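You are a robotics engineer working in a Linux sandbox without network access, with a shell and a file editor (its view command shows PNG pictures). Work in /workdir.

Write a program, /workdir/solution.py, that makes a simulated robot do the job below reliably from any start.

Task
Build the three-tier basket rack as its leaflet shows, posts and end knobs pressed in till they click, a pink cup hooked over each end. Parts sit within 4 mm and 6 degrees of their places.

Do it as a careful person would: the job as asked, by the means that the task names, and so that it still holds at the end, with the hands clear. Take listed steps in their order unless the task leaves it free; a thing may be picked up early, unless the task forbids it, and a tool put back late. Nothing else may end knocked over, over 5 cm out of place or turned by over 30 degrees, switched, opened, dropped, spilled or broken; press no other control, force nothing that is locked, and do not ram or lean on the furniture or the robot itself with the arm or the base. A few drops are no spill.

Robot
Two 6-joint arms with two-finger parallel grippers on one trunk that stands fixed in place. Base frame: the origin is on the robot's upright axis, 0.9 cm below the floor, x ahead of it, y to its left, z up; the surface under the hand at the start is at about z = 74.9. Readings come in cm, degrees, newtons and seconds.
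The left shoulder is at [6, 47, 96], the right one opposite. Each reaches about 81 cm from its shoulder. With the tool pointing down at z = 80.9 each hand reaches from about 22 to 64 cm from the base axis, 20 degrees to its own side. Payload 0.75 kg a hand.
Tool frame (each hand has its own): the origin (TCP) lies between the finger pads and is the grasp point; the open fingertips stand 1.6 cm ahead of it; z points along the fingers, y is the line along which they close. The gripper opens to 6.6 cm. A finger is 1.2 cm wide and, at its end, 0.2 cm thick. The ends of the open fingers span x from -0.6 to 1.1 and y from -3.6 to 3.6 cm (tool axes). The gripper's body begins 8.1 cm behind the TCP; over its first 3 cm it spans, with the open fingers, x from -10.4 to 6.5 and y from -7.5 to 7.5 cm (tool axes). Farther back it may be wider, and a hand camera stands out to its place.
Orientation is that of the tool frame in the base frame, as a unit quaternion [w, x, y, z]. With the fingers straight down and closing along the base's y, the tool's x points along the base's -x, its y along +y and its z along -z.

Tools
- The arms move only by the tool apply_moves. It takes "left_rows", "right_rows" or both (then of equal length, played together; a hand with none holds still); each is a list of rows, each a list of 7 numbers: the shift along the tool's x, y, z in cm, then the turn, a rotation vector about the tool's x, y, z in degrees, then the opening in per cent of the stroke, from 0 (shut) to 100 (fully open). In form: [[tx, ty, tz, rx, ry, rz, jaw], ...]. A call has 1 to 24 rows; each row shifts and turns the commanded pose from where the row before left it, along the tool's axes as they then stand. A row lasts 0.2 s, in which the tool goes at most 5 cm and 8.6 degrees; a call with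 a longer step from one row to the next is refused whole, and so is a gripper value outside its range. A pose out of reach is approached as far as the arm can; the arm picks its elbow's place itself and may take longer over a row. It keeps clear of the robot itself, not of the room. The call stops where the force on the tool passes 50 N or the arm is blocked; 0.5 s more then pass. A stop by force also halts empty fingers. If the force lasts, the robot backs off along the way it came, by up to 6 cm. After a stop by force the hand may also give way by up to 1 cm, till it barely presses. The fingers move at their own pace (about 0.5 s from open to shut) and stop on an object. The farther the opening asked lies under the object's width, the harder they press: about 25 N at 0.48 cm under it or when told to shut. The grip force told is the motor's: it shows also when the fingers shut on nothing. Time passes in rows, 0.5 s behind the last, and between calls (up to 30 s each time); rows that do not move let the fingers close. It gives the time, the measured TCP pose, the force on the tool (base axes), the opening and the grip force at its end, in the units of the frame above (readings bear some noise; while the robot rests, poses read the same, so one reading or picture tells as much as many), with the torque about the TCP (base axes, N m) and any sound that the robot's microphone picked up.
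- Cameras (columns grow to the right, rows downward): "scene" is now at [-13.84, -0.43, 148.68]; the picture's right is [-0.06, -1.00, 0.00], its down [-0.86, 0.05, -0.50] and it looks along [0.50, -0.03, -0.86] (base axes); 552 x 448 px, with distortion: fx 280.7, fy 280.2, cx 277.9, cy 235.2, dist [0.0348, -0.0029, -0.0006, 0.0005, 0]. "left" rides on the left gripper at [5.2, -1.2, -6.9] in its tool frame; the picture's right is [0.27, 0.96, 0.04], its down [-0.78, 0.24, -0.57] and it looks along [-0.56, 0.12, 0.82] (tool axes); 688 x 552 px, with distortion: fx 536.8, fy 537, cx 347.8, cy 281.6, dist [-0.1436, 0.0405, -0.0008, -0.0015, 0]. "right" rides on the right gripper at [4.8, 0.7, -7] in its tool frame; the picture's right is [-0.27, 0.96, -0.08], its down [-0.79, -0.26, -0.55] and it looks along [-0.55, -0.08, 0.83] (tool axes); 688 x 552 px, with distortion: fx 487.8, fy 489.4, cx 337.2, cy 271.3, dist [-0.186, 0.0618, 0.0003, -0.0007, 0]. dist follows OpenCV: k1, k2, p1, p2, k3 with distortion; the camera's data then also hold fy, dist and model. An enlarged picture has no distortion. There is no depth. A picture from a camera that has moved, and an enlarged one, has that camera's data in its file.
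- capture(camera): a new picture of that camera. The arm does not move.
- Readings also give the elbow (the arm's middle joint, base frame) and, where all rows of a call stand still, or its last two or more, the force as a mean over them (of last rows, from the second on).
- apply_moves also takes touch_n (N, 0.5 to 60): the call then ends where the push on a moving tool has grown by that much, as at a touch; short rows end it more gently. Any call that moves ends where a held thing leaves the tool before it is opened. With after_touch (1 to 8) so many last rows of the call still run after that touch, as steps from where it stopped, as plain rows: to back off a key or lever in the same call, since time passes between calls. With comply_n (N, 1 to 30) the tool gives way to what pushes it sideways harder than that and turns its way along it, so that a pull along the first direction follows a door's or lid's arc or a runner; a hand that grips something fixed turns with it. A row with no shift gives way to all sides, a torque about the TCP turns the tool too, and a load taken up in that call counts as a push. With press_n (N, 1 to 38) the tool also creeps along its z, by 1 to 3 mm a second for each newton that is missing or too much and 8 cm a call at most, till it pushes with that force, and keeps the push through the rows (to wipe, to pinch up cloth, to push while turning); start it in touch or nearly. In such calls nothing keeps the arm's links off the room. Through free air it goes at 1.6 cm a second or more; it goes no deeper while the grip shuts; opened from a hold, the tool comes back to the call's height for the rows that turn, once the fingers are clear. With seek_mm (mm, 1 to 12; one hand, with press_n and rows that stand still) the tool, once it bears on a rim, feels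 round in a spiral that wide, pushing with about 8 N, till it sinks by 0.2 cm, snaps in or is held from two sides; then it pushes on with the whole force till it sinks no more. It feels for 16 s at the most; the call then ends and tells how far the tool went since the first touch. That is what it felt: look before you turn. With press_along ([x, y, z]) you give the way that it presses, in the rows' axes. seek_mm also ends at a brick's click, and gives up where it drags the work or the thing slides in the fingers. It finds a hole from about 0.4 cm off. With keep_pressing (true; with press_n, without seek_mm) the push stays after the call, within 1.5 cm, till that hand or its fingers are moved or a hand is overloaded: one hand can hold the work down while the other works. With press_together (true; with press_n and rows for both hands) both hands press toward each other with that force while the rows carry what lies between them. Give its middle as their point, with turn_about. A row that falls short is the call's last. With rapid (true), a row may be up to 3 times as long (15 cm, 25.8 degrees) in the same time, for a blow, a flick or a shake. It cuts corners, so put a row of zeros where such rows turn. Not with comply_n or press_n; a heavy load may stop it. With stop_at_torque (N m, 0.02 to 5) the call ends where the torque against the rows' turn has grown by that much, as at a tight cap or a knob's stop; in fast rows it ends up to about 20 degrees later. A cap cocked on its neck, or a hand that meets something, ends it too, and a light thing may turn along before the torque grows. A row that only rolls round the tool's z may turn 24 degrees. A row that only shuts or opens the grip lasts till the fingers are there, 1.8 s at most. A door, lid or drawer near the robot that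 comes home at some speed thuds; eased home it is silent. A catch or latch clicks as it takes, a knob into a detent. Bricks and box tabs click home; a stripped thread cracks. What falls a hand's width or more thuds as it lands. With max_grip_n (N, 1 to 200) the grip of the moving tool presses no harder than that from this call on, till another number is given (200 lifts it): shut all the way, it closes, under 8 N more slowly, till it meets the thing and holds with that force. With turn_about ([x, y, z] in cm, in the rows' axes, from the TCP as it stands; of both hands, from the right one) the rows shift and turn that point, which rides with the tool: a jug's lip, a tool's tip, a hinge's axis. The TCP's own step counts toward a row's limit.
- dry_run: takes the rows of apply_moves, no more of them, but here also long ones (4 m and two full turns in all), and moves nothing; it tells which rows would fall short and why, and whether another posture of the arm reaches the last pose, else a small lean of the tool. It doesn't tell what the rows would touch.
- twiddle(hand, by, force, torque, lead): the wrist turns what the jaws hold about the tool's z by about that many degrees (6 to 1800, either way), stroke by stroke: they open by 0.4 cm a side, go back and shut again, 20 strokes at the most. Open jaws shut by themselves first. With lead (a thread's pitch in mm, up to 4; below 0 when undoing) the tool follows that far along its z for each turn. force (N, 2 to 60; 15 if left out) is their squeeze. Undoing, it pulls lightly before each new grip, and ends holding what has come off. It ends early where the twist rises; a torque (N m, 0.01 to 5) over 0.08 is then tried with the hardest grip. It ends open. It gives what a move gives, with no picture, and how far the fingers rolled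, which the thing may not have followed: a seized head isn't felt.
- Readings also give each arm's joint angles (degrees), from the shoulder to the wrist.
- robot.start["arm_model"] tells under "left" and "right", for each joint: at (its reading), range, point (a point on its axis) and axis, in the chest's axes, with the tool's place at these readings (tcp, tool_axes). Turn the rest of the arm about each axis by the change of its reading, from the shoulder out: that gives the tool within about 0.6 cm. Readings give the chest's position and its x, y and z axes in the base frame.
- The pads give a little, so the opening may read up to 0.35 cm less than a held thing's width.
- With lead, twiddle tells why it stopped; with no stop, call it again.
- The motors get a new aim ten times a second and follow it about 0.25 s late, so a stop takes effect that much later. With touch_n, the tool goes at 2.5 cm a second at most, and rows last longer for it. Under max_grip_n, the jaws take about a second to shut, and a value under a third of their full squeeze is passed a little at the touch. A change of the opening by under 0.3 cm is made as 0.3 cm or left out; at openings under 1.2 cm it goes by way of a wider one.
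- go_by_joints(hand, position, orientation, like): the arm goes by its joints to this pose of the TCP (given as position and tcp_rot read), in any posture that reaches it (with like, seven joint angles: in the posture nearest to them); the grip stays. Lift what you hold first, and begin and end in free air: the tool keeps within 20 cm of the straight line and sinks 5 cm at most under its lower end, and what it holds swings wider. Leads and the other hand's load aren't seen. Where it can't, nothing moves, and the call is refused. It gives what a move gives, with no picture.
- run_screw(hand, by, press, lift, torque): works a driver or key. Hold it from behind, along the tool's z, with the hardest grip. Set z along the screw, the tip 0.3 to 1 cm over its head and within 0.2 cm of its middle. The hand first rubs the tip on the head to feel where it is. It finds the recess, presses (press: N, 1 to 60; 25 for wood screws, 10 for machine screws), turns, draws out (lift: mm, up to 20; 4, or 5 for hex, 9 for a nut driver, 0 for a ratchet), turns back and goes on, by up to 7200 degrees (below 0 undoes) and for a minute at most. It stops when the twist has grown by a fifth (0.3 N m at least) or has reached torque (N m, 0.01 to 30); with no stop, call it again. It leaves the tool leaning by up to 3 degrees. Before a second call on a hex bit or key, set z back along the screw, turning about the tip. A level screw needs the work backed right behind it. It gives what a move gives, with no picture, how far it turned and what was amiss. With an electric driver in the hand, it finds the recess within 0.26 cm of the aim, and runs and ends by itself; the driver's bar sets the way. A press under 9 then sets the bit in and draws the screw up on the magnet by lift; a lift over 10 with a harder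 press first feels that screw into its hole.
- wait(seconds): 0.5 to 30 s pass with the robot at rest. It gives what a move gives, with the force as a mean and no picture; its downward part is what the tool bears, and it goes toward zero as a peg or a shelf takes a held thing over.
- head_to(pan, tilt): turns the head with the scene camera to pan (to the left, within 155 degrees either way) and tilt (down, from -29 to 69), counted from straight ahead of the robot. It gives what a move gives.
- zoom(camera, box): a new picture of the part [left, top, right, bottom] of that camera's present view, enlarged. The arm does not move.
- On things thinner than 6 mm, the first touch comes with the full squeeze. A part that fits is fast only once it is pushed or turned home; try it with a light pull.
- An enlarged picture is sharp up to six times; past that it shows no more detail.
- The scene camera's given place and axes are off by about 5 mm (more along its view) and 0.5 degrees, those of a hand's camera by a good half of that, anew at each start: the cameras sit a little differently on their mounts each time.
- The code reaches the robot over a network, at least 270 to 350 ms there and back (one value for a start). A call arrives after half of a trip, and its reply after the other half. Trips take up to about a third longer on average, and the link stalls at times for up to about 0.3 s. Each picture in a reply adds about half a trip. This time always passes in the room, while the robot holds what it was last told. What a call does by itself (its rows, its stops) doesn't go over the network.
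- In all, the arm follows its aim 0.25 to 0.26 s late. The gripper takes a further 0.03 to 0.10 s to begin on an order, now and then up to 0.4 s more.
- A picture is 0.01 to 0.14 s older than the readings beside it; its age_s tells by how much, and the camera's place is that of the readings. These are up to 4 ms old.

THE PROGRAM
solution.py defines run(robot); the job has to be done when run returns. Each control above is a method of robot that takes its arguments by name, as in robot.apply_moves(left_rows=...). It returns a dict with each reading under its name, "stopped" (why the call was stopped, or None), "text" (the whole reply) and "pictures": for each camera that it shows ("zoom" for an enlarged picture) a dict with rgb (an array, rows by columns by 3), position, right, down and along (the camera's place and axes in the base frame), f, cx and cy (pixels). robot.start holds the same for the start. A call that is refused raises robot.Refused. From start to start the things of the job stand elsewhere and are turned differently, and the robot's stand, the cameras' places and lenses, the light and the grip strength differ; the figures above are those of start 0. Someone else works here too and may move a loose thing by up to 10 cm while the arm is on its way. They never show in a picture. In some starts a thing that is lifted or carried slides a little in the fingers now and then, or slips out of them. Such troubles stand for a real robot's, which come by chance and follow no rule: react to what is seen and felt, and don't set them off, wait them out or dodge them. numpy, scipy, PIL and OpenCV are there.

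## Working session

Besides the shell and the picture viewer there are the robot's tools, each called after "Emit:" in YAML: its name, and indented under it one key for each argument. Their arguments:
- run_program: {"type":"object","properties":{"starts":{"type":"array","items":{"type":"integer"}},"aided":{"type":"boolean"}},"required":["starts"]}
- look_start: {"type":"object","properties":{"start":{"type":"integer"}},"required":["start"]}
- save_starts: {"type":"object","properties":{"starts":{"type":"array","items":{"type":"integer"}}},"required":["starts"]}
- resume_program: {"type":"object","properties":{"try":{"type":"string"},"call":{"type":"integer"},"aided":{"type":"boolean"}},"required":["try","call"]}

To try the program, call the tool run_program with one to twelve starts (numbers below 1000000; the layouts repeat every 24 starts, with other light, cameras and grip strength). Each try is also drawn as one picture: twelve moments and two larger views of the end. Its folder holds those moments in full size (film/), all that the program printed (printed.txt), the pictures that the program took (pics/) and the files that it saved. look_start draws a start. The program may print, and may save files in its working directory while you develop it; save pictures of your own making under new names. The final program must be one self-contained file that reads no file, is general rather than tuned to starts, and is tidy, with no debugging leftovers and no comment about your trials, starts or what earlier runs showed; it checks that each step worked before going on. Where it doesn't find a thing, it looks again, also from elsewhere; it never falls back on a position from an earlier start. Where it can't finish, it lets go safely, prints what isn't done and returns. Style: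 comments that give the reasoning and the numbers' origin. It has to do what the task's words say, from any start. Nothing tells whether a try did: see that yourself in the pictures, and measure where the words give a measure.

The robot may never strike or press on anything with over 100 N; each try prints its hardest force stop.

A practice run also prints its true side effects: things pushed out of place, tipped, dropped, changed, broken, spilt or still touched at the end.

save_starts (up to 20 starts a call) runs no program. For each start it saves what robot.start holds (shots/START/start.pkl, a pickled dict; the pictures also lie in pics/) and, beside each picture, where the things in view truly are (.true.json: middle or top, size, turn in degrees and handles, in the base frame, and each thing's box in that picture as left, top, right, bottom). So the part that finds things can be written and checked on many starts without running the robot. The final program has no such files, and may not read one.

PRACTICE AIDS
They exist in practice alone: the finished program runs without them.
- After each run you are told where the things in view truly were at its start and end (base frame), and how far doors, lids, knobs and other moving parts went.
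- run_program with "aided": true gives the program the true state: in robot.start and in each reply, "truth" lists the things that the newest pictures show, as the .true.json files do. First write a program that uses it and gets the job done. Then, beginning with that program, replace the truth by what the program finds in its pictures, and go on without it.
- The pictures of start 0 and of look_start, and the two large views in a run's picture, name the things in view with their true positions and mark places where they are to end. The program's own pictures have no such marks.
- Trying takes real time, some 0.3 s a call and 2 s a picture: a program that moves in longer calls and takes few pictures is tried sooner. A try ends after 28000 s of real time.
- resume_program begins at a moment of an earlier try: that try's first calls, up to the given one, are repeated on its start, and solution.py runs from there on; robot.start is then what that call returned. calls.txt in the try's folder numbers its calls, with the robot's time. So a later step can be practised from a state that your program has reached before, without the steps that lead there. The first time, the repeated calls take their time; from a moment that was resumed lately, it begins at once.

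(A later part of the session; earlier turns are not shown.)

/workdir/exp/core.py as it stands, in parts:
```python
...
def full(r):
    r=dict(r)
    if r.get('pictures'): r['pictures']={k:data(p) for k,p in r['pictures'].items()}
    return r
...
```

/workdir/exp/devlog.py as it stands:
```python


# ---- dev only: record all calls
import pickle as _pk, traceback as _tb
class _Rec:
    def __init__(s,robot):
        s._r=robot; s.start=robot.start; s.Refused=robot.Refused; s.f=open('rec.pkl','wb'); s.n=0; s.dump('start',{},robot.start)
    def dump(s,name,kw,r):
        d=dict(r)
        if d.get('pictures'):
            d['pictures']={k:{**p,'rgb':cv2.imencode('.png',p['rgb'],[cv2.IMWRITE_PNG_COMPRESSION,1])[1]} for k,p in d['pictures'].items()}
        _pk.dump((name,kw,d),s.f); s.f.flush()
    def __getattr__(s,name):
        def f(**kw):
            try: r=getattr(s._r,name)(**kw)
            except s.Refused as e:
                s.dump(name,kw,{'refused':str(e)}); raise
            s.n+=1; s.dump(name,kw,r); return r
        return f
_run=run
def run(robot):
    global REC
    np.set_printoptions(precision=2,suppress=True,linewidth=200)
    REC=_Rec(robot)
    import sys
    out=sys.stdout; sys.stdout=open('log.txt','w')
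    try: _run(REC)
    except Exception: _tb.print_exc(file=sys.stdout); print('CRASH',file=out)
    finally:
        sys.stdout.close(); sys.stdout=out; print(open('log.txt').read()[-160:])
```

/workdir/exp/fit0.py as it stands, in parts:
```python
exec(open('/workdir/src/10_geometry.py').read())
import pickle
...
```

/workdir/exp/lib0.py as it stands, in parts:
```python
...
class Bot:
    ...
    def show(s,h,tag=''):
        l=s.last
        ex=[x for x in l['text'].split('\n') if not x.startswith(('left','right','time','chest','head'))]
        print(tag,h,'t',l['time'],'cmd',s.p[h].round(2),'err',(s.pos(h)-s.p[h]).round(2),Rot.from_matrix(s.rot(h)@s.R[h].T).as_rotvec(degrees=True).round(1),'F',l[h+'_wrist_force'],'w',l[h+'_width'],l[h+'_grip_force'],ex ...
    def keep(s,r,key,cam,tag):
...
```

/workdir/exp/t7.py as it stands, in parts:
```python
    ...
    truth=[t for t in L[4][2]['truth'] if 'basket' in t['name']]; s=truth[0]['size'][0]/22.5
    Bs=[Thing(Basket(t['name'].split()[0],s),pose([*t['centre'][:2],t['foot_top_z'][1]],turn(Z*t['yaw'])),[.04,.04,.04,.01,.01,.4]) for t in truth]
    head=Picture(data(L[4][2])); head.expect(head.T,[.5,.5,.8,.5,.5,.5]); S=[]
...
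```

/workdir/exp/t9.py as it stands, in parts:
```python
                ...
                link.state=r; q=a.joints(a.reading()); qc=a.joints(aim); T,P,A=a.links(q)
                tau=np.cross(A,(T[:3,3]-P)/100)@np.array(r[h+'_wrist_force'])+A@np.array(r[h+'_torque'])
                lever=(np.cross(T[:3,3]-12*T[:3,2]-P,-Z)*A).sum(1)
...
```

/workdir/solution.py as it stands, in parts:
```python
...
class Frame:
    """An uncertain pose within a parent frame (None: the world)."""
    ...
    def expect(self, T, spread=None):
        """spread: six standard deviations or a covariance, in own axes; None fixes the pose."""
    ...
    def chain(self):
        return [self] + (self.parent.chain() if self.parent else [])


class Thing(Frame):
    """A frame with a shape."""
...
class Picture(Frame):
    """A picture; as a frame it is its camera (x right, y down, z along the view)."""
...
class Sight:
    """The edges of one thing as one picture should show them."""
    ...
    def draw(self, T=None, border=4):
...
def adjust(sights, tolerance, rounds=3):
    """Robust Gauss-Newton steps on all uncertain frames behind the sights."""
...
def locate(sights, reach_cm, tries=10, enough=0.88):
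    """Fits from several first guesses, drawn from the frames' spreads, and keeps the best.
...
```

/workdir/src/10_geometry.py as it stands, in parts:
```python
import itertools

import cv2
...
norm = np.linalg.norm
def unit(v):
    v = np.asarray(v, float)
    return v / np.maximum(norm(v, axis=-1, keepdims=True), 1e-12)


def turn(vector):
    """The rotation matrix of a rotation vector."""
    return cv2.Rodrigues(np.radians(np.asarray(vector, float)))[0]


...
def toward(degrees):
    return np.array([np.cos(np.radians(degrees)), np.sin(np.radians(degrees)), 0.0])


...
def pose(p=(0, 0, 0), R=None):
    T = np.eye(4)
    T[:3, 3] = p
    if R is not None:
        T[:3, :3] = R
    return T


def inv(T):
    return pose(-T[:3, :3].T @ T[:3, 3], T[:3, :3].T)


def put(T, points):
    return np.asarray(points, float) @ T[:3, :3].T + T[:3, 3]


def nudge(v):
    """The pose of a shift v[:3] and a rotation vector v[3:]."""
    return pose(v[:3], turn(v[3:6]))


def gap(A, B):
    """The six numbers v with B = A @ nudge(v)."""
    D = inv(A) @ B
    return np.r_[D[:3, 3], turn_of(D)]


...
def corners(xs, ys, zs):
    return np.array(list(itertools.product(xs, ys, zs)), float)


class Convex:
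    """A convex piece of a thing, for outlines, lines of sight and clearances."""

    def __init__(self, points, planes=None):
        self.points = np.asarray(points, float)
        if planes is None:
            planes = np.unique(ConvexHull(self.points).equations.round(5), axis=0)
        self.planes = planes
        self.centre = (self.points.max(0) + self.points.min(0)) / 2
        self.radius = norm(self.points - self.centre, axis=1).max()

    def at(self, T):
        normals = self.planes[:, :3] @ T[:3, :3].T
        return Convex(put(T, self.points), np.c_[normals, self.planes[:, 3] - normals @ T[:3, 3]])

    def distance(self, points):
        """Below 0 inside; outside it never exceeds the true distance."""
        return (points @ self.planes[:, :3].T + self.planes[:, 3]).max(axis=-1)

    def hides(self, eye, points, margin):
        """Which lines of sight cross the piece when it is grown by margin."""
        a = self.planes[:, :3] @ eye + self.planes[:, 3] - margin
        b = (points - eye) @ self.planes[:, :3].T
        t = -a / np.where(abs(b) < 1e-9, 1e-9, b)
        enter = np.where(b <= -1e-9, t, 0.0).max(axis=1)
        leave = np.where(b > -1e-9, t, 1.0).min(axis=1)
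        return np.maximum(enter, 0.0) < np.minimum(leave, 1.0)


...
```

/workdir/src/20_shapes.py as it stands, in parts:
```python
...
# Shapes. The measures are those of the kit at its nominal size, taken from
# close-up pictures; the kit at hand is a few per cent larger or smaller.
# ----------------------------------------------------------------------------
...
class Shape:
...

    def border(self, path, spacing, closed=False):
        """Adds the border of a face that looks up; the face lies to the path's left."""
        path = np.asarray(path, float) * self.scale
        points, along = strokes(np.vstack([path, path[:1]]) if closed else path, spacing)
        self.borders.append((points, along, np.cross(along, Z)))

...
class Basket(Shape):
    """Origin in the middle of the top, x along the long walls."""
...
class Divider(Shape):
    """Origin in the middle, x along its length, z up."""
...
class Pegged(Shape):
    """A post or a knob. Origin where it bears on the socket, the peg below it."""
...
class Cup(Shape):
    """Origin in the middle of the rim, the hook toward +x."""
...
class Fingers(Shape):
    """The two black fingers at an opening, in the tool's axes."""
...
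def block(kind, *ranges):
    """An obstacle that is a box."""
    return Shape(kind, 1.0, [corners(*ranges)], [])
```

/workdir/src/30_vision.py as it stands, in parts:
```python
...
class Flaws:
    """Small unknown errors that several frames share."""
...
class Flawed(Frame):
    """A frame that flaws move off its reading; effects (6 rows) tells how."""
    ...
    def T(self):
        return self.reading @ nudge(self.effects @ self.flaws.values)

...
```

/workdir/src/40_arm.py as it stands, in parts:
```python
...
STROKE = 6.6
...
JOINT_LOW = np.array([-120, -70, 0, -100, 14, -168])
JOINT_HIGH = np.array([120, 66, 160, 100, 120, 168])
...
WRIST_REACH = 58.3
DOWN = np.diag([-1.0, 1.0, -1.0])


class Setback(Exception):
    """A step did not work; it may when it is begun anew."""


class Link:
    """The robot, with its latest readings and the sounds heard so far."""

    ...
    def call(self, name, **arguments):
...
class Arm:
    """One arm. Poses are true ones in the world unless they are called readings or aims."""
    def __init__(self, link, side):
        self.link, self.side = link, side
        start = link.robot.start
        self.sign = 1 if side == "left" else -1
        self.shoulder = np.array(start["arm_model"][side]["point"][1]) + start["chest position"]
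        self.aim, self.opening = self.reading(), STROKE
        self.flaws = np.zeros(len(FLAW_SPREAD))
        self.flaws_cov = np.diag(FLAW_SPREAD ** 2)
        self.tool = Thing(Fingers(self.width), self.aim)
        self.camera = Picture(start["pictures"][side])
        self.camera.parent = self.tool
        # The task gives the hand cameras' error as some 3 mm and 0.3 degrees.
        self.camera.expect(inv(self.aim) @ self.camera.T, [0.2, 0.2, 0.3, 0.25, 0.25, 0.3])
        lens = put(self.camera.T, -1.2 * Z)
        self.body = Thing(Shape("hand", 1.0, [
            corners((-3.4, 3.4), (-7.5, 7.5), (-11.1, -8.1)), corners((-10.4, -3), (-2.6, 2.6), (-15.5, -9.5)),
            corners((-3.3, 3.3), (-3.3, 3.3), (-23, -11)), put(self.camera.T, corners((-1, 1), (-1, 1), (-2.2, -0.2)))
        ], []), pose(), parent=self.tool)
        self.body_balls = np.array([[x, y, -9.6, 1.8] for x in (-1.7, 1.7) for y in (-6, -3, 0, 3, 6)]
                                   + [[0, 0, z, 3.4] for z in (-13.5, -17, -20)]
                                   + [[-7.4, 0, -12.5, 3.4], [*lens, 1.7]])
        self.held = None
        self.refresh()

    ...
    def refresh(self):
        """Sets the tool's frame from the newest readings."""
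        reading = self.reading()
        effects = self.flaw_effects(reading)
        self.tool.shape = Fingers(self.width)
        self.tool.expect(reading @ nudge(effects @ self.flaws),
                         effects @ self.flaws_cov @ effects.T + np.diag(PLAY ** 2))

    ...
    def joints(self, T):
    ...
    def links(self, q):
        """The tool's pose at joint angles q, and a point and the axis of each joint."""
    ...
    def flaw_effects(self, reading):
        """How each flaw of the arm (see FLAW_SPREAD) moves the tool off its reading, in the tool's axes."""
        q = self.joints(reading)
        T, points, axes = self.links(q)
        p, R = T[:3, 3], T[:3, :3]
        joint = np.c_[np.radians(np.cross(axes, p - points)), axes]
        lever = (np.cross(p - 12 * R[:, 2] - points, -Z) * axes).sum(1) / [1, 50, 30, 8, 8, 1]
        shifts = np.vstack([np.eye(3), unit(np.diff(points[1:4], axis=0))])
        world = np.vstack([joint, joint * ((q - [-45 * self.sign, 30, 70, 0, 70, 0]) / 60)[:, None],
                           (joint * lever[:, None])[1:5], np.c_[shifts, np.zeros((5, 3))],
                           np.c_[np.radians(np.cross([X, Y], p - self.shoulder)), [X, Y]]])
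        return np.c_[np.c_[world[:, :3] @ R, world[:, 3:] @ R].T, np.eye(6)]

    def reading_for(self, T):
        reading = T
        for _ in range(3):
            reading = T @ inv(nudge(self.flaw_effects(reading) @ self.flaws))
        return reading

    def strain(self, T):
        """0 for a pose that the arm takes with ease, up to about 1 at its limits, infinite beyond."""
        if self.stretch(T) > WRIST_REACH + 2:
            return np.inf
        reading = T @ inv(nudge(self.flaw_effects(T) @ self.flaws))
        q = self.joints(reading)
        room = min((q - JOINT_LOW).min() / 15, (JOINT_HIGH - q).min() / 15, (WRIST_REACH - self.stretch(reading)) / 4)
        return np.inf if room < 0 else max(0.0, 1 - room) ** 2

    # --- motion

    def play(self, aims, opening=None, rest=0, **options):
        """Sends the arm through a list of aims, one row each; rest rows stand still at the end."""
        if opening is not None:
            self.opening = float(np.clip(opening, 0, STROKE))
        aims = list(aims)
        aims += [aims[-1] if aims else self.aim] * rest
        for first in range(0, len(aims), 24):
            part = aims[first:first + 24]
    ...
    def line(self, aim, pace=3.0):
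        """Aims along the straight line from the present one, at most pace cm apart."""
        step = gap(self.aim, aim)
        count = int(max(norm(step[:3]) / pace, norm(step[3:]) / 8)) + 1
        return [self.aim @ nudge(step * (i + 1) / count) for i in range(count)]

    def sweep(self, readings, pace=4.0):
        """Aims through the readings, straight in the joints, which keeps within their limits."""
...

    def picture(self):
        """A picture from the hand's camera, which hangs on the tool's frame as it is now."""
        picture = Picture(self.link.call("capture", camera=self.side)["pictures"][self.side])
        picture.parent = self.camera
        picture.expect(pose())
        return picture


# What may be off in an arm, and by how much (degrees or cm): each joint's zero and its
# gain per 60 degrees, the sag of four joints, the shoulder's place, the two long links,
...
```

View /workdir/pics/t10.png

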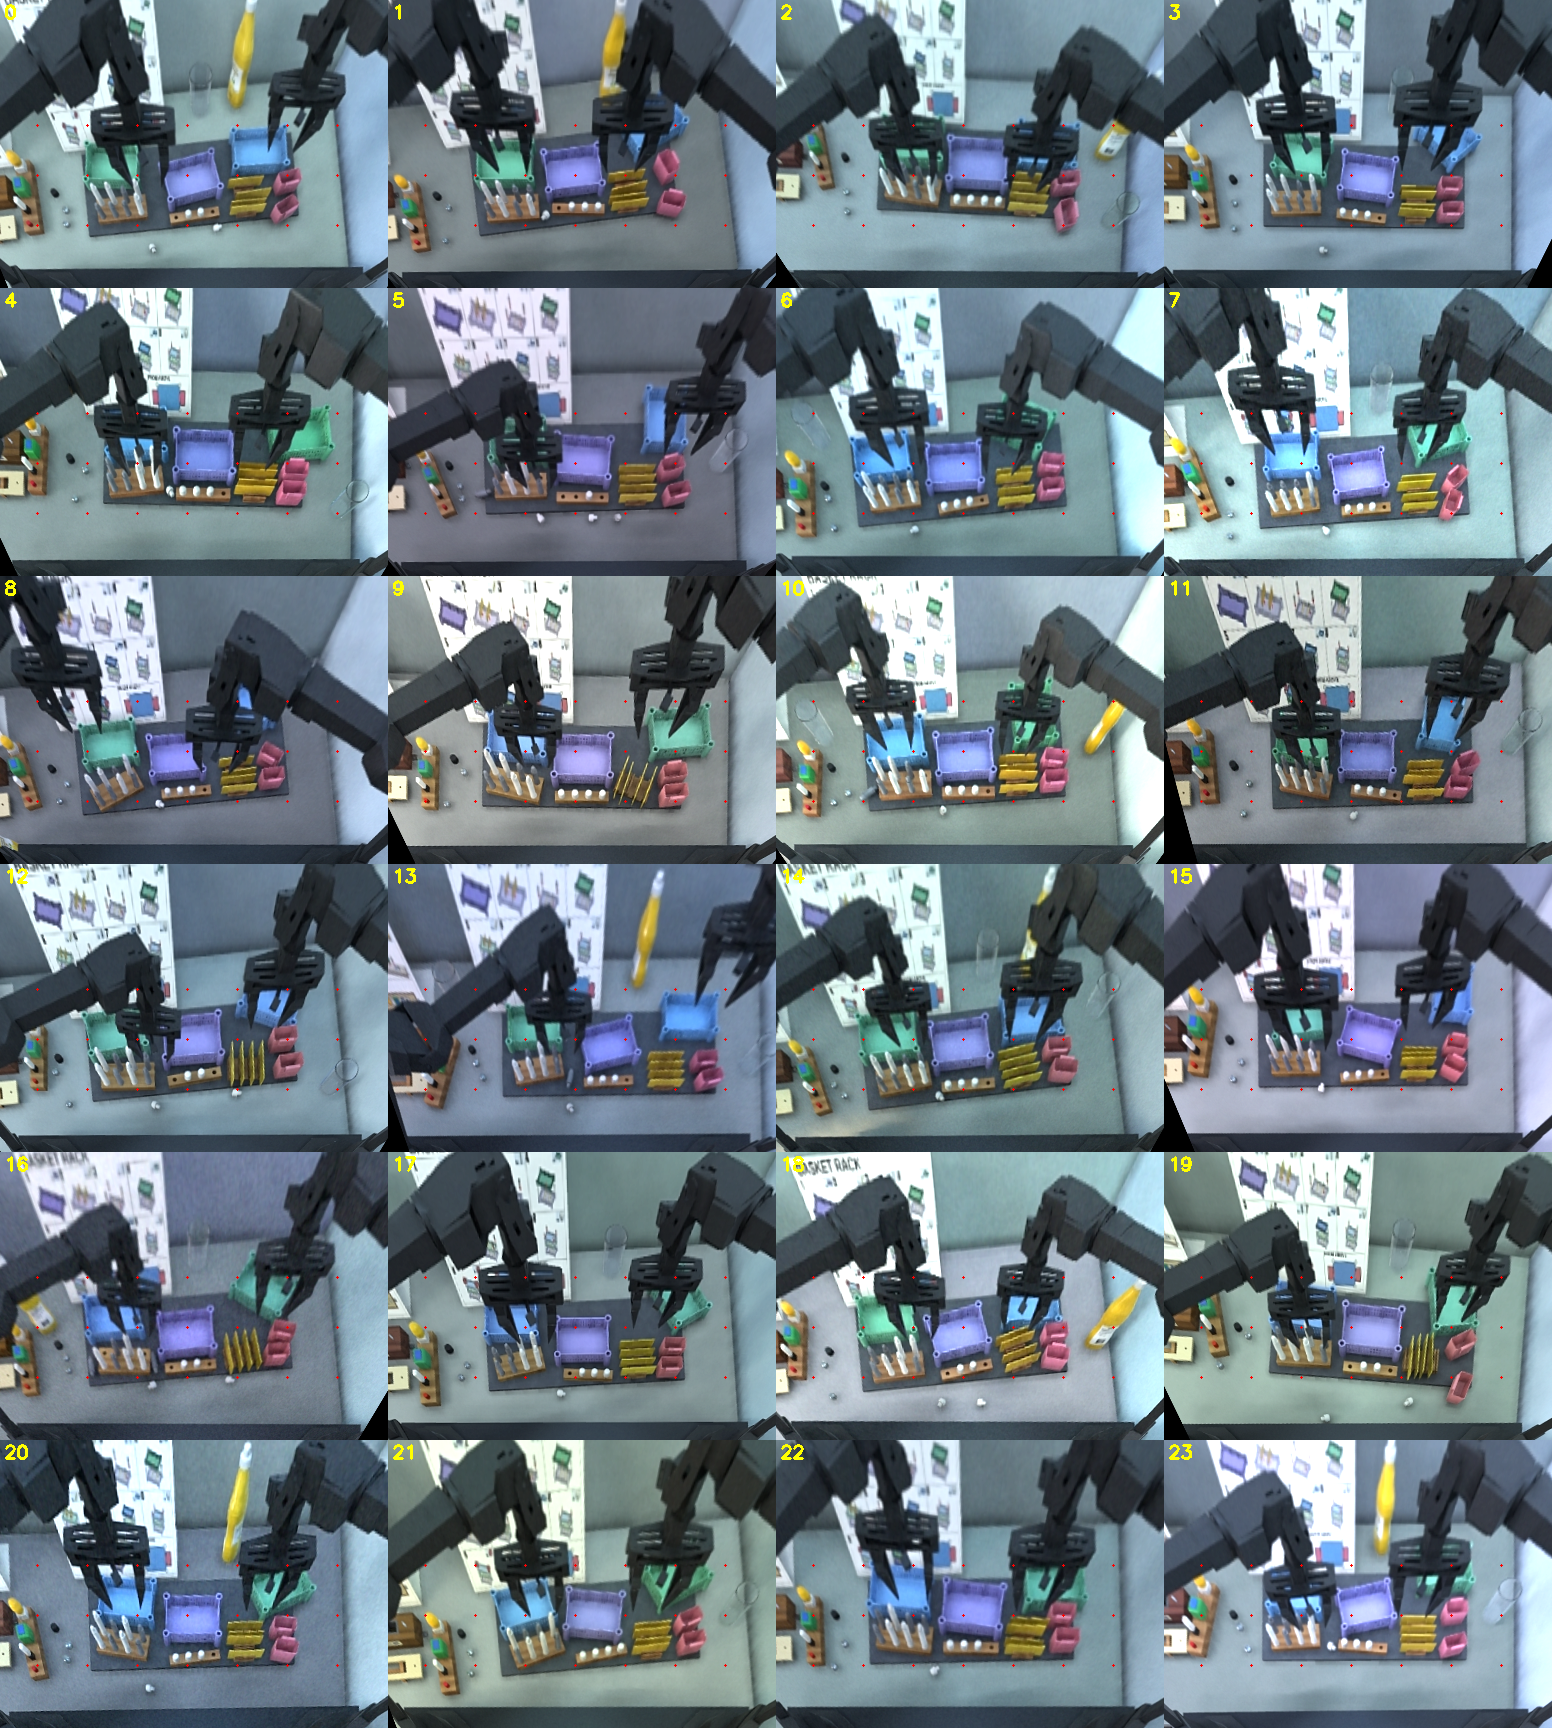

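```bash
cd /workdir
python3 - <<'EOF'
p='/workdir/src/10_geometry.py'; s=open(p).read()
s=s.replace('''class Convex:''','''def skin(points, spacing):
    """Points all over the hull of the given ones, about spacing apart."""
    out = [points]
    for a, b, c in points[ConvexHull(points).simplices]:
        n = int(1.5 * max(norm(b - a), norm(c - a), norm(c - b)) / spacing) + 1
        u, v = np.array([(i, j) for i in range(n + 1) for j in range(n + 1 - i)]).T[..., None] / n
        out.append(a + u * (b - a) + v * (c - a))
    out = np.vstack(out)
    return out[np.unique(np.round(out / spacing), axis=0, return_index=True)[1]]


class Convex:''')
s=s.replace("import itertools\n","import functools\nimport itertools\n")
open(p,'w').write(s)
p='/workdir/src/20_shapes.py'; s=open(p).read()
s=s.replace('''    def border(self, path''','''    @functools.cached_property
    def cloud(self):
        return np.vstack([skin(piece.points, max(0.5, self.radius / 12)) for piece in self.pieces])

    def border(self, path''')
open(p,'w').write(s)
p='/workdir/src/40_arm.py'; s=open(p).read()
s=s.replace('''        self.flaws = np.zeros(len(FLAW_SPREAD))
        self.flaws_cov = np.diag(FLAW_SPREAD ** 2)
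''','''        self.flaws = Flaws(FLAW_SPREAD)
''')
s=s.replace("@ self.flaws)","@ self.flaws.values)").replace("self.flaws_cov","self.flaws.cov")
s=s.replace('''        self.held = None
''','''        self.finger_cloud = Fingers(1.0).cloud
        self.home = pose([28, 44 * self.sign, 113], DOWN)
        self.held = None
''')
a=s.index("        lever = (np.cross"); b=s.index("        return np.c_[np.c_[world")
s=s[:a]+'''        shifts = np.vstack([np.eye(3), unit(np.diff(points[1:4], axis=0))])
        world = np.vstack([joint, np.c_[shifts, np.zeros((5, 3))],
                           np.c_[np.radians(np.cross([X, Y], p - self.shoulder)), [X, Y]]])
'''+s[b:]
s=s.replace('''    # --- motion
''','''    def balls(self, T, width):
        """Balls (x, y, z, radius) that cover the fingers, the hand and the forearm at tool pose T."""
        fingers = self.finger_cloud + np.sign(self.finger_cloud[:, 1:2]) * Y * (width - 1.0) / 2
        elbow, wrist = self.links(self.joints(T))[1][2:4]
        return np.vstack([np.c_[put(T, fingers), np.zeros(len(fingers))],
                          np.c_[put(T, self.body_balls[:, :3]), self.body_balls[:, 3]],
                          np.c_[np.linspace(elbow, wrist, 7), np.full(7, 4.5)]])

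    # --- motion
''')
s=s.replace('''    def picture(self):''','''    def corrected(self, goal):
        """The present aim, shifted and turned by what the tool lacks of the goal."""
        wanted, reading = self.reading_for(goal), self.reading()
        return pose(self.aim[:3, 3] + wanted[:3, 3] - reading[:3, 3],
                    wanted[:3, :3] @ reading[:3, :3].T @ self.aim[:3, :3])

    def poise(self, goal, tolerance=0.05, tries=4):
        """Brings the tool to the goal, ready to go straight down from there.

        A joint trails its aim by the width of its friction. So each joint backs
        off and comes up to the goal the way it will turn in the stroke; then it
        trails by the same amount every time, and the aim can allow for that.
        """
        way = np.where(self.joints(pose(-2 * Z) @ goal) >= self.joints(goal) - 1e-3, 1, -1)
        for _ in range(tries):
            aim = self.corrected(goal)
            back = self.links(self.joints(aim) - way * FRICTION_BANDS)[0]
            self.play(self.line(back) + [back, aim], rest=1)
            error = gap(goal, self.tool.T)
            print('   poise', self.tool.T[:3, 3] - goal[:3, 3], error[3:])
            if norm(error[:3]) < 3 * tolerance and norm((self.tool.T - goal)[:2, 3]) < tolerance and norm(error[3:]) < 6 * tolerance:
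                break

    def resync(self):
        """Makes the robot's commanded pose, which no reading tells, the one that is read."""
        reading = self.reading()
        x, y, z, w = Rotation.from_matrix(reading[:3, :3]).as_quat()
        self.link.call("go_by_joints", hand=self.side, position=reading[:3, 3].tolist(), orientation=[w, x, y, z])
        self.aim = reading
        self.refresh()

    def picture(self):''')
a=s.index("# What may be off in an arm")
s=s[:a].rstrip()+"\n\n\n"
s=s.replace('''DOWN = np.diag([-1.0, 1.0, -1.0])
''','''DOWN = np.diag([-1.0, 1.0, -1.0])
# What may be off in an arm, and by how much (degrees or cm): each joint's zero, the
# shoulder's place, the two long links, the lean of the base, and the tool's own pose.
FLAW_SPREAD = np.array([1, 0.6, 0.6, 2.5, 1.5, 2] + [0.4] * 3 + [0.1] * 2 + [0.3] * 2 + [0.2] * 3 + [0.5] * 3)
# What those flaws leave unexplained of the tool's pose.
PLAY = np.array([0.04, 0.04, 0.04, 0.12, 0.12, 0.12])
# A little more than each joint's aim has to turn back before the joint follows.
FRICTION_BANDS = np.array([0.7, 3.0, 1.3, 1.0, 1.2, 1.2])
''')
open(p,'w').write(s)
EOF
cat > src/50_bench.py <<'EOF'
# ----------------------------------------------------------------------------
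# The bench: what stands on it, and how the arms get about without touching it.
# ----------------------------------------------------------------------------


def raised(T, height):
    return pose(height * Z) @ T


class Bench:
    def __init__(self, robot):
        self.link = Link(robot)
        self.arms = [Arm(self.link, side) for side in ("left", "right")]
        self.things, self.fences = [], []
        self.scale, self.table = 1.0, 74.0
        self.head = None
        self.size_flaw, self.calibration = Flaws([0.04]), []

    # --- looking

    def zoom(self, thing, margin=1.5):
        points = put(thing.world, thing.shape.points)
        low, high = points.min(0) - margin, points.max(0) + margin
        return self.link.zoom("scene", self.head, corners(*zip(low, high)))

    def screens(self, picture):
        """All that may stand in a picture's way."""
        return (self.things + [arm.tool for arm in self.arms]
                + [arm.body for arm in self.arms if arm.camera not in picture.chain()])

    def sights(self, pictures, things, least=10):
        sights = [Sight(picture, thing, self.screens(picture)) for picture in pictures for thing in things]
        return [sight for sight in sights if sight.draw() >= least]

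    def keep_for_calibration(self, sights, arm=None):
        """Hangs a picture on the errors that are sought, and fits all such pictures anew.

        Pictures cannot tell a larger kit from nearer cameras, but the arms' known
        steps can: so the kit's size enters as a stretch of all the cameras' places.
        """
        picture = sights[0].picture
        W = picture.world
        stretch = np.r_[(W[:3, 3] - [45, 0, self.table]) @ W[:3, :3], 0, 0, 0][:, None]
        if arm is None:
            picture.parent = Flawed(pose(), self.size_flaw, stretch, self.head)
        else:
            tool = Frame(pose(), PLAY, Flawed(arm.reading(), arm.flaws, arm.flaw_effects(arm.reading())))
            picture.parent = Flawed(arm.camera.T, self.size_flaw, stretch, tool)
            tool.T = inv(tool.parent.T) @ W @ inv(picture.parent.T)
        self.calibration += sights
        adjust(self.calibration, 1.5, rounds=2)
        factor = 1 / (1 + self.size_flaw.values[0])
        self.scale *= factor
        self.size_flaw.values[:] = 0
        centre = np.array([45, 0, self.table])
        for sight in self.calibration:
            sight.points = sight.points * factor
        for thing in dict.fromkeys(sight.thing for sight in self.calibration):
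            thing.shape = Basket(thing.shape.kind, self.scale)
            thing.T[:3, 3] = centre + factor * (thing.T[:3, 3] - centre)
        for each in self.arms:
            each.refresh()

    def calibrate(self, arm, baskets, count, dice):
        """Looks at the baskets from the poses that the arm is least sure of."""
        view = unit([0.5, 0, 1.2] - arm.camera.T[:3, 3])
        poses = []
        for _ in range(3000):
            R = turn(toward(dice.uniform(0, 360)) * dice.uniform(0, 45)) @ turn(Z * dice.uniform(-180, 180)) @ DOWN
            target = baskets[dice.integers(len(baskets))].T[:3, 3]
            T = pose(target - R @ (arm.camera.T[:3, 3] + view * dice.uniform(20, 36)), R)
            if (R @ view)[2] < -0.55 and arm.strain(T) < 0.7 and self.clearance(arm, T, STROKE, far=6) >= 6:
                poses.append(T)
                if len(poses) == 60:
                    break
        for _ in range(min(2 * count, len(poses))):
            effects = [arm.flaw_effects(T) / PLAY[:, None] for T in poses]
            self.travel(arm, poses.pop(int(np.argmax([np.trace(H @ arm.flaws.cov @ H.T) for H in effects]))))
            sights = self.sights([arm.picture()], baskets, 60)
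            locate(sights, 2.5)
            print(arm.side, 'cal', gap(arm.tool.prior, arm.tool.T), [round(s.support, 2) for s in sights], round(self.scale, 4))
            sights = [sight for sight in sights if sight.support > 0.72]
            if sum(sight.count for sight in sights) > 150:
                self.keep_for_calibration(sights, arm)
                count -= 1
                if not count:
                    return
        raise Setback(f"the {arm.side} hand's camera does not make out the baskets")

    # --- getting about

    def clearance(self, arm, T, width, load=None, ignore=(), far=3.0):
        """The least distance (up to far) of the arm at T, and of a load's points, from all else."""
        balls = arm.balls(T, width)
        if load is not None:
            balls = np.vstack([balls, np.c_[put(T, load), np.zeros(len(load))]])
        for thing in self.things + self.fences:
            if thing is arm.held or thing in ignore:
                continue
            near = balls[norm(balls[:, :3] - thing.middle, axis=1) - balls[:, 3] < thing.shape.radius + far]
            for piece in thing.pieces if len(near) else ():
                nearer = near[norm(near[:, :3] - piece.centre, axis=1) - near[:, 3] < piece.radius + far]
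                if len(nearer):
                    far = min(far, (piece.distance(nearer[:, :3]) - nearer[:, 3]).min())
        return far

    def route(self, arm, goal):
        """Aims that lead to the goal well clear of things: the tool trails its aim by up to 2 cm."""
        load = put(arm.held.T, arm.held.shape.cloud) if arm.held else None
        start = arm.tool.T
        ends = [(T, self.clearance(arm, T, arm.width, load)) for T in (start, goal)]

        def above(T, level):
            """T raised to a level, and drawn toward the shoulder as far as that needs."""
            q = np.clip(arm.joints(arm.reading_for(raised(T, max(0, level - T[2, 3])))), JOINT_LOW, JOINT_HIGH)
            fold = max(0, 42 - q[2])
            return arm.links(q + [0, -fold / 2, fold, 0, -fold / 2, 0])[0]

        best = (-np.inf, None)
        for level in [0] + [max(start[2, 3], goal[2, 3]) + more for more in (0, 3, 7, 12, 18)]:
            aims = arm.sweep([arm.aim, above(start, level), above(goal, level), arm.reading_for(goal)])
            spare = 0.0
            for aim in aims:
                T = aim @ nudge(arm.flaw_effects(aim) @ arm.flaws.values)
                needed = min([2.9] + [room - 0.3 + 0.25 * norm((T - end)[:2, 3]) for end, room in ends])
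                spare = min(spare, self.clearance(arm, T, arm.width, load) - needed)
                if spare < best[0]:
                    break
            best = max(best, (spare, aims), key=lambda pair: pair[0])
            if spare >= 0:
                break
        if best[0] < -1.5:
            raise Setback(f"there is no clear way for the {arm.side} arm")
        return best[1]

    def travel(self, arm, goal, opening=None):
        for other in self.arms:
            if other is not arm and norm((other.aim - other.home)[:3, 3]) > 6:
                other.play(self.route(other, other.home))
        arm.play(self.route(arm, goal), opening, rest=1)

    def best_pose(self, arm, poses, width, ignore=(), bound=np.inf, lift=3.0):
        """The cheapest of the tool's poses, by the arm's ease and the room around it, and its cost."""
        costs = []
        for T in poses:
            cost = arm.strain(T)
            if cost < bound:
                q = arm.joints(T)
                cost = max(cost, arm.strain(raised(T, lift))) + (q[3] / 200) ** 2 + (q[5] / 400) ** 2
            costs.append(cost)
        best = (bound, None)
        for k in np.argsort(costs):
            if costs[k] >= best[0]:
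                break
            room = self.clearance(arm, poses[k], width, ignore=ignore, far=1.0)
            cost = costs[k] + 2 * (1 - room) ** 4
            if room > 0.05 and cost < best[0]:
                best = (cost, poses[k])
        return best


EOF
cat > exp/e5.py <<'EOF'
def truth_things(b,r):
    out=[]
    for t in r['truth']:
        n=t['name']; c=np.array(t['centre']); R=turn(Z*t['yaw']); lo,hi=t['foot_top_z']; s=b.scale
        if t['tilt']>20 or 'basket' in n: continue
        if 'divider' in n: th=Thing(Divider(s),pose(c,R))
        elif 'cup' in n: th=Thing(Cup(s),pose([*(c-R@X*.4*s)[:2],lo+5.2*s],R))
        else: th=Thing(Pegged('knob' if 'knob' in n else n.split()[0]+' post',s),pose([*c[:2],lo+1.4*s]))
        out.append(th)
    return out
def begin(robot):
    b=Bench(robot); link=b.link
    for a in b.arms:
        a.resync(); pics=[a.picture()]
        aims=a.sweep([a.aim,a.home])
        for k in range(3):
            a.play(aims[len(aims)*k//3:len(aims)*(k+1)//3]); pics.append(a.picture())
        a.tool.expect(a.tool.T); S=[Sight(p,a.tool) for p in pics]; locate(S,.8,6)
        print('mount',gap(a.camera.prior,a.camera.T),[round(s.support,2) for s in S]); a.camera.expect(a.camera.T)
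    link.call('head_to',pan=0,tilt=52)
    r=link.call('capture',camera='scene'); b.head=Picture(r['pictures']['scene']); b.head.expect(b.head.T,[.5,.5,.8,.5,.5,.5])
    tr=[t for t in r['truth'] if 'basket' in t['name']]; print('true scale',tr[0]['size'][0]/22.5); b.scale=tr[0]['size'][0]/22.5*1.01
    Bs=[Thing(Basket(t['name'].split()[0],b.scale),pose([*t['centre'][:2],t['foot_top_z'][1]],turn(Z*t['yaw'])),[2,2,1.5]+[.03 if 'purple' in t['name'] else 2]*2+[2]) for t in tr]
    b.things=list(Bs); b.table=tr[0]['foot_top_z'][0]-1
    left=max(Bs,key=lambda t:t.T[1,3]); back=put(left.T,left.shape.points)[:,0].max()
    z=b.table
    b.fences=[Thing(block('fence',*r_),pose()) for r_ in [((0,120),(-90,90),(z-5,z)),((-20,18.5),(-70,70),(60,83.5)),((back+.5,back+20),(left.T[1,3]-30,left.T[1,3]+22),(z,z+30)),
              ((42,100),(50,90),(z,z+26)),((42,100),(-90,-55),(z,z+26)),((0,120),(-90,-63),(z,150))]]
    crowd=Thing(block('fence',(22,70),(-55,45),(z,z+10)),pose()); b.fences.append(crowd)
    for t in Bs:
        S=[Sight(b.zoom(t),t)]; locate(S,2.5); print('scene',S[0].support); b.keep_for_calibration(S)
    dice=np.random.default_rng(0)
    for a in b.arms: b.calibrate(a,Bs,7,dice)
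    b.fences.remove(crowd)
    off=np.mean([t.T[:3,3]-t.prior[:3,3] for t in Bs],0)
    for t in Bs: print(t.shape.kind,t.T[:3,3]-t.prior[:3,3],gap(t.prior,t.T)[3:])
    print('head',gap(b.head.prior,b.head.T)); b.head.expect(b.head.T)
    for t in Bs: t.expect(t.T)
    for t in truth_things(b,r): t.T[:3,3]+=off; t.expect(t.T); b.things.append(t)
    b.table=Bs[0].T[2,3]-Bs[0].shape.height-1
    return b,Bs
def pinch(point,across,tilt,depth):
    R=turn(across*tilt)@np.c_[np.cross(across,-Z),across,-Z]
    return pose(np.array(point)-depth*Z-R@[.3,0,0],R)
def info(a,tag=''):
    s=a.link.state; print(tag,'t',s['time'],'p',a.tool.T[:3,3],'lead',(a.aim-a.reading())[:3,3],'F',s[a.side+'_wrist_force'],'w',a.width,s[a.side+'_grip_force'],s['stopped'] or '')
def run(robot):
    b,Bs=begin(robot); link=b.link; P=Bs[0]; s=b.scale
    site=pose([28.5,2,b.table+P.shape.height],turn(Z*90)); best=(np.inf,)
    for a in b.arms:
        for pt,ac in(((0,7*s,0),Y),((10*s,0,0),X)):
            for f in(1,-1):
                for tilt in range(-40,41,10):
                    G=pinch(pt,f*ac,tilt,1.0)
                    c1,T1=b.best_pose(a,[P.T@pose(R=turn(Z*k))@G for k in(0,180)],2.5)
                    c2,T2=b.best_pose(a,[site@pose(R=turn(Z*k))@G for k in(0,180)],2.5)
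                    c=c1+c2+(tilt/60)**2+.3*(ac is X)
                    if c<best[0]: best=(c,a,T1,T2,tilt,pt)
    c,a,T1,T2,tilt,pt=best; print(c,a.side,tilt,pt)
    b.travel(a,raised(T1,7),2.5); a.play(a.line(a.reading_for(raised(T1,4)))); a.poise(raised(T1,3.8)); a.picture()
    a.play(a.line(a.corrected(T1),1),rest=1); info(a,'down'); print(a.tool.T[:3,3]-T1[:3,3]); a.picture()
    a.play([],0,rest=3); info(a,'shut'); a.picture()
    G=inv(a.tool.T)@P.T
    a.play(a.line(a.reading_for(raised(T1,10)),1),rest=2); info(a,'up')
    P.parent=a.tool; P.expect(G,[.3,.3,.6,4,4,2]); a.held=P
    S=b.sights([a.picture(),b.zoom(P)],[P]); locate(S,2); print('inhand',gap(G,P.T),[(round(x.support,2),x.count) for x in S],gap(a.tool.prior,a.tool.T))
    c,T2=b.best_pose(a,[site@pose(R=turn(Z*k))@inv(P.T) for k in(0,180)],2.5)
    b.travel(a,raised(T2,6)); a.play(a.line(a.reading_for(raised(T2,2.5)))); a.poise(raised(T2,2))
    G=P.T.copy(); P.expect(G,[.3,.3,.6,4,4,2]); S=b.sights([a.picture(),b.zoom(P)],[P]); locate(S,2); print('inhand',gap(G,P.T),[(round(x.support,2),x.count) for x in S],gap(a.tool.prior,a.tool.T))
    for k in range(10): a.play([raised(a.aim,-.3)],rest=1); info(a,'lower')
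    a.play([],2.5,rest=3); a.held=None; W=P.world; P.parent=None; P.expect(W,[.5,.5,.5,1,1,2])
    a.play(a.line(raised(a.aim,10))); b.travel(a,a.home)
    S=b.sights([b.zoom(P)],[P]); locate(S,2); print('placed',P.T[:3,3],site[:3,3],S[0].support); print(link.call('capture',camera='scene')['truth'][0])
EOF
cat src/*.py exp/e5.py exp/devlog.py > solution.py && python3 -c "import solution"
```

```text
(no output)
```

```bash
cd /workdir && ls -la src solution.py exp/e5.py && python3 -c "import solution; print('ok')"
```

```text
-rw-r--r-- 1 agent agent  4935 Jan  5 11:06 exp/e5.py
-rw-r--r-- 1 agent agent 52913 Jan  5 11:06 solution.py

src:
total 64
drwxr-xr-x 2 agent agent  4096 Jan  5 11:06 .
drwxr-xr-x 8 agent agent  4096 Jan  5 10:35 ..
-rw-r--r-- 1 agent agent  4433 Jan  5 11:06 10_geometry.py
-rw-r--r-- 1 agent agent  8409 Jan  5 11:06 20_shapes.py
-rw-r--r-- 1 agent agent 14105 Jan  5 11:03 30_vision.py
-rw-r--r-- 1 agent agent 12063 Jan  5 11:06 40_arm.py
-rw-r--r-- 1 agent agent  7828 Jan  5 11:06 50_bench.py
ok
```

Emit:
run_program:
  starts: [2]
  aided: true

```text
start 2: the program ran to its end; ended at 91 s after 53 calls; force stops 0; side effects: none; picture: runs/010_start2/film.png
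truly, at the start (base frame, cm): purple rack basket middle [60.9, -4.5, 76.8], turned -93.0 degrees; green rack basket middle [69.9, 20.3, 76.4], turned 88.0 degrees; blue rack basket middle [67.9, -30.6, 76.4], turned 85.0 degrees; yellow divider middle [56.2, -24.6, 76.9], turned -95.0 degrees; yellow divider middle [52.4, -24.2, 76.9], turned -95.0 degrees; yellow divider middle [48.6, -23.9, 76.9], turned -95.0 degrees; yellow divider middle [44.8, -23.5, 76.9], turned -95.0 degrees; pink hanging cup middle [41.9, -38.4, 77.1], turned -75.0 degrees; pink hanging cup middle [53.5, -37.8, 77.2], turned -174.0 degrees; long white post middle [49.0, 12.8, 79.7], turned 14.0 degrees; short grey post middle [49.9, 18.2, 78.5], turned 64.0 degrees; white end knob middle [47.4, -12.5, 76.3], turned -54.0 degrees; long white post middle [54.4, 12.0, 79.7], turned 48.0 degrees; short grey post middle [55.3, 17.4, 78.5], turned -6.0 degrees; white end knob middle [47.7, -7.2, 76.3], turned 24.0 degrees; long white post middle [50.7, 23.7, 79.7], turned 138.0 degrees
truly, at the end (base frame, cm): purple rack basket middle [60.9, -4.5, 76.8], turned -93.0 degrees; green rack basket middle [69.9, 20.3, 76.4], turned 88.0 degrees; blue rack basket middle [67.9, -30.6, 76.4], turned 85.0 degrees; yellow divider middle [56.2, -24.6, 76.9], turned -95.0 degrees; yellow divider middle [52.4, -24.2, 76.9], turned -95.0 degrees; yellow divider middle [48.6, -23.9, 76.9], turned -95.0 degrees; yellow divider middle [44.8, -23.5, 76.9], turned -95.0 degrees; pink hanging cup middle [41.9, -38.4, 77.1], turned -75.0 degrees; pink hanging cup middle [53.5, -37.8, 77.2], turned -174.0 degrees; long white post middle [49.0, 12.8, 79.7], turned 14.0 degrees; short grey post middle [49.9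, 18.2, 78.5], turned 64.0 degrees; white end knob middle [47.4, -12.5, 76.3], turned -54.0 degrees; long white post middle [54.4, 12.0, 79.7], turned 48.0 degrees; short grey post middle [55.3, 17.4, 78.5], turned -6.0 degrees; white end knob middle [47.7, -7.2, 76.3], turned 24.0 degrees; long white post middle [50.7, 23.7, 79.7], turned 138.0 degrees
CRASH
on.py", line 1122, in run
    c,a,T1,T2,tilt,pt=best; print(c,a.side,tilt,pt)
    ^^^^^^^^^^^^^^^^^
ValueError: not enough values to unpack (expected 6, got 1)
```

```bash
cd /workdir && cat runs/010_start2/log.txt
```

```text
mount [ 0.13  0.08  0.15  0.14  0.05 -0.32] [0.98, 0.96, 0.99, 0.98]
mount [ 0.18 -0.07 -0.27 -0.36 -0.08  0.11] [0.96, 0.96, 0.93, 0.88]
true scale 1.0577777777777777
scene 0.9411764705882353
scene 0.9852941176470589
scene 0.9852941176470589
left cal [-0.33 -0.17 -0.04 -0.22 -1.86 -1.9 ] [0.96, 0.98, 0.89] 1.0535
left cal [ 0.19 -0.06  0.38  1.04  0.58  0.57] [0.97, 0.98, 0.82] 1.0507
left cal [ 0.03 -0.02  0.   -0.03  0.07 -0.03] [0.97, 0.91] 1.0522
left cal [ 0.03  0.02  0.02  0.05  0.01 -0.02] [0.83, 0.95, 0.69] 1.051
left cal [ 0.02 -0.   -0.    0.    0.   -0.  ] [0.97] 1.0569
left cal [ 0.04  0.02  0.   -0.02  0.01 -0.01] [0.94, 0.99] 1.0583
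left cal [-0.02 -0.   -0.02  0.01 -0.01 -0.01] [0.96] 1.0588
right cal [ 0.34  0.76 -0.58 -1.61  2.05  2.23] [0.92, 1.0] 1.059
right cal [-0.12  0.05 -0.03  0.18 -0.42 -0.  ] [0.98, 0.96] 1.0601
right cal [ 0.07 -0.03 -0.03  0.16 -0.15  0.02] [0.84, 0.79, 1.0] 1.0601
right cal [ 0.04  0.01 -0.01  0.01 -0.01  0.04] [0.9, 0.99] 1.0585
right cal [-0.01  0.02 -0.01 -0.01 -0.    0.02] [1.0] 1.0588
right cal [ 0.    0.02 -0.01 -0.01  0.    0.02] [0.95] 1.0595
right cal [ 0.    0.02 -0.01 -0.01  0.    0.02] [0.97] 1.0594
purple [-0.03  0.23 -0.23] [-0.    0.    0.81]
green [-0.17  0.36 -0.18] [ 0.15 -0.    0.47]
blue [ 0.16  0.22 -0.19] [0.19 0.03 0.82]
head [-0.12  0.18  0.01 -0.07 -0.55 -0.44]
Traceback (most recent call last):
  File "solution.py", line 1163, in run
    try: _run(REC)
         ~~~~^^^^^
  File "solution.py", line 1122, in run
    c,a,T1,T2,tilt,pt=best; print(c,a.side,tilt,pt)
    ^^^^^^^^^^^^^^^^^
ValueError: not enough values to unpack (expected 6, got 1)
```

```bash
cd /workdir && python3 - <<'EOF'
p='exp/e5.py'; s=open(p).read()
s=s.replace("for pt,ac in(((0,7*s,0),Y),((10*s,0,0),X)):","for pt,ac,o in [((o*s,7*s,0),Y,o) for o in(-6,0,6)]+[((10*s,o*s,0),X,o) for o in(-4,0,4)]:")
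s=s.replace("+.3*(ac is X)","+.3*(ac is X)+(o/8)**2")
s=s.replace("    site=pose(","""    a=b.arms[1]
    for T in(pose([24,-10,95],turn(Z*90)@DOWN),pose([30,-12,92],turn(Z*150)@DOWN),pose([22,-5,88],turn(X*30)@turn(Z*90)@DOWN)):
        b.travel(a,T); p=a.picture(); print('cam',p.world.round(4).tolist())
    print('head',b.head.world.round(4).tolist())
    site=pose(""")
open(p,'w').write(s)
EOF
cat > mk <<'EOF'
#!/bin/bash
cat /workdir/src/*.py "$@" /workdir/exp/devlog.py > /workdir/solution.py && python3 -c "import solution"
EOF
chmod +x mk; ./mk exp/e5.py
```

```text
(no output)
```

Emit:
run_program:
  starts: [2]
  aided: true

```text
start 2: the program ran to its end; ended at 171 s after 98 calls; force stops 0; side effects: none; picture: runs/011_start2/film.png
truly, at the start (base frame, cm): purple rack basket middle [60.9, -4.5, 76.8], turned -93.0 degrees; green rack basket middle [69.9, 20.3, 76.4], turned 88.0 degrees; blue rack basket middle [67.9, -30.6, 76.4], turned 85.0 degrees; yellow divider middle [56.2, -24.6, 76.9], turned -95.0 degrees; yellow divider middle [52.4, -24.2, 76.9], turned -95.0 degrees; yellow divider middle [48.6, -23.9, 76.9], turned -95.0 degrees; yellow divider middle [44.8, -23.5, 76.9], turned -95.0 degrees; pink hanging cup middle [41.9, -38.4, 77.1], turned -75.0 degrees; pink hanging cup middle [53.5, -37.8, 77.2], turned -174.0 degrees; long white post middle [49.0, 12.8, 79.7], turned 14.0 degrees; short grey post middle [49.9, 18.2, 78.5], turned 64.0 degrees; white end knob middle [47.4, -12.5, 76.3], turned -54.0 degrees; long white post middle [54.4, 12.0, 79.7], turned 48.0 degrees; short grey post middle [55.3, 17.4, 78.5], turned -6.0 degrees; white end knob middle [47.7, -7.2, 76.3], turned 24.0 degrees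; long white post middle [50.7, 23.7, 79.7], turned 138.0 degrees
truly, at the end (base frame, cm): purple rack basket middle [28.5, 2.0, 75.9], turned -90.0 degrees; green rack basket middle [69.9, 20.3, 76.4], turned 88.0 degrees; blue rack basket middle [67.9, -30.6, 76.4], turned 85.0 degrees; yellow divider middle [56.2, -24.6, 76.9], turned -95.0 degrees; yellow divider middle [52.4, -24.2, 76.9], turned -95.0 degrees; yellow divider middle [48.6, -23.9, 76.9], turned -95.0 degrees; yellow divider middle [44.8, -23.5, 76.9], turned -95.0 degrees; pink hanging cup middle [41.9, -38.4, 77.1], turned -75.0 degrees; pink hanging cup middle [53.5, -37.8, 77.2], turned -174.0 degrees; long white post middle [49.0, 12.8, 79.7], turned 14.0 degrees; short grey post middle [49.9, 18.2, 78.5], turned 64.0 degrees; white end knob middle [47.4, -12.5, 76.3], turned -54.0 degrees; long white post middle [54.4, 12.0, 79.7], turned 48.0 degrees; short grey post middle [55.3, 17.4, 78.5], turned -6.0 degrees; white end knob middle [47.7, -7.2, 76.3], turned 24.0 degrees; long white post middle [50.7, 23.7, 79.7], turned 138.0 degrees
 0.9676724137931034
{'name': 'purple rack basket', 'centre': [28.5, 2.0, 75.9], 'size': [23.8, 17.4, 5.1], 'yaw': -90.0, 'tilt': 0, 'foot_top_z': [73.3, 78.4]}
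```

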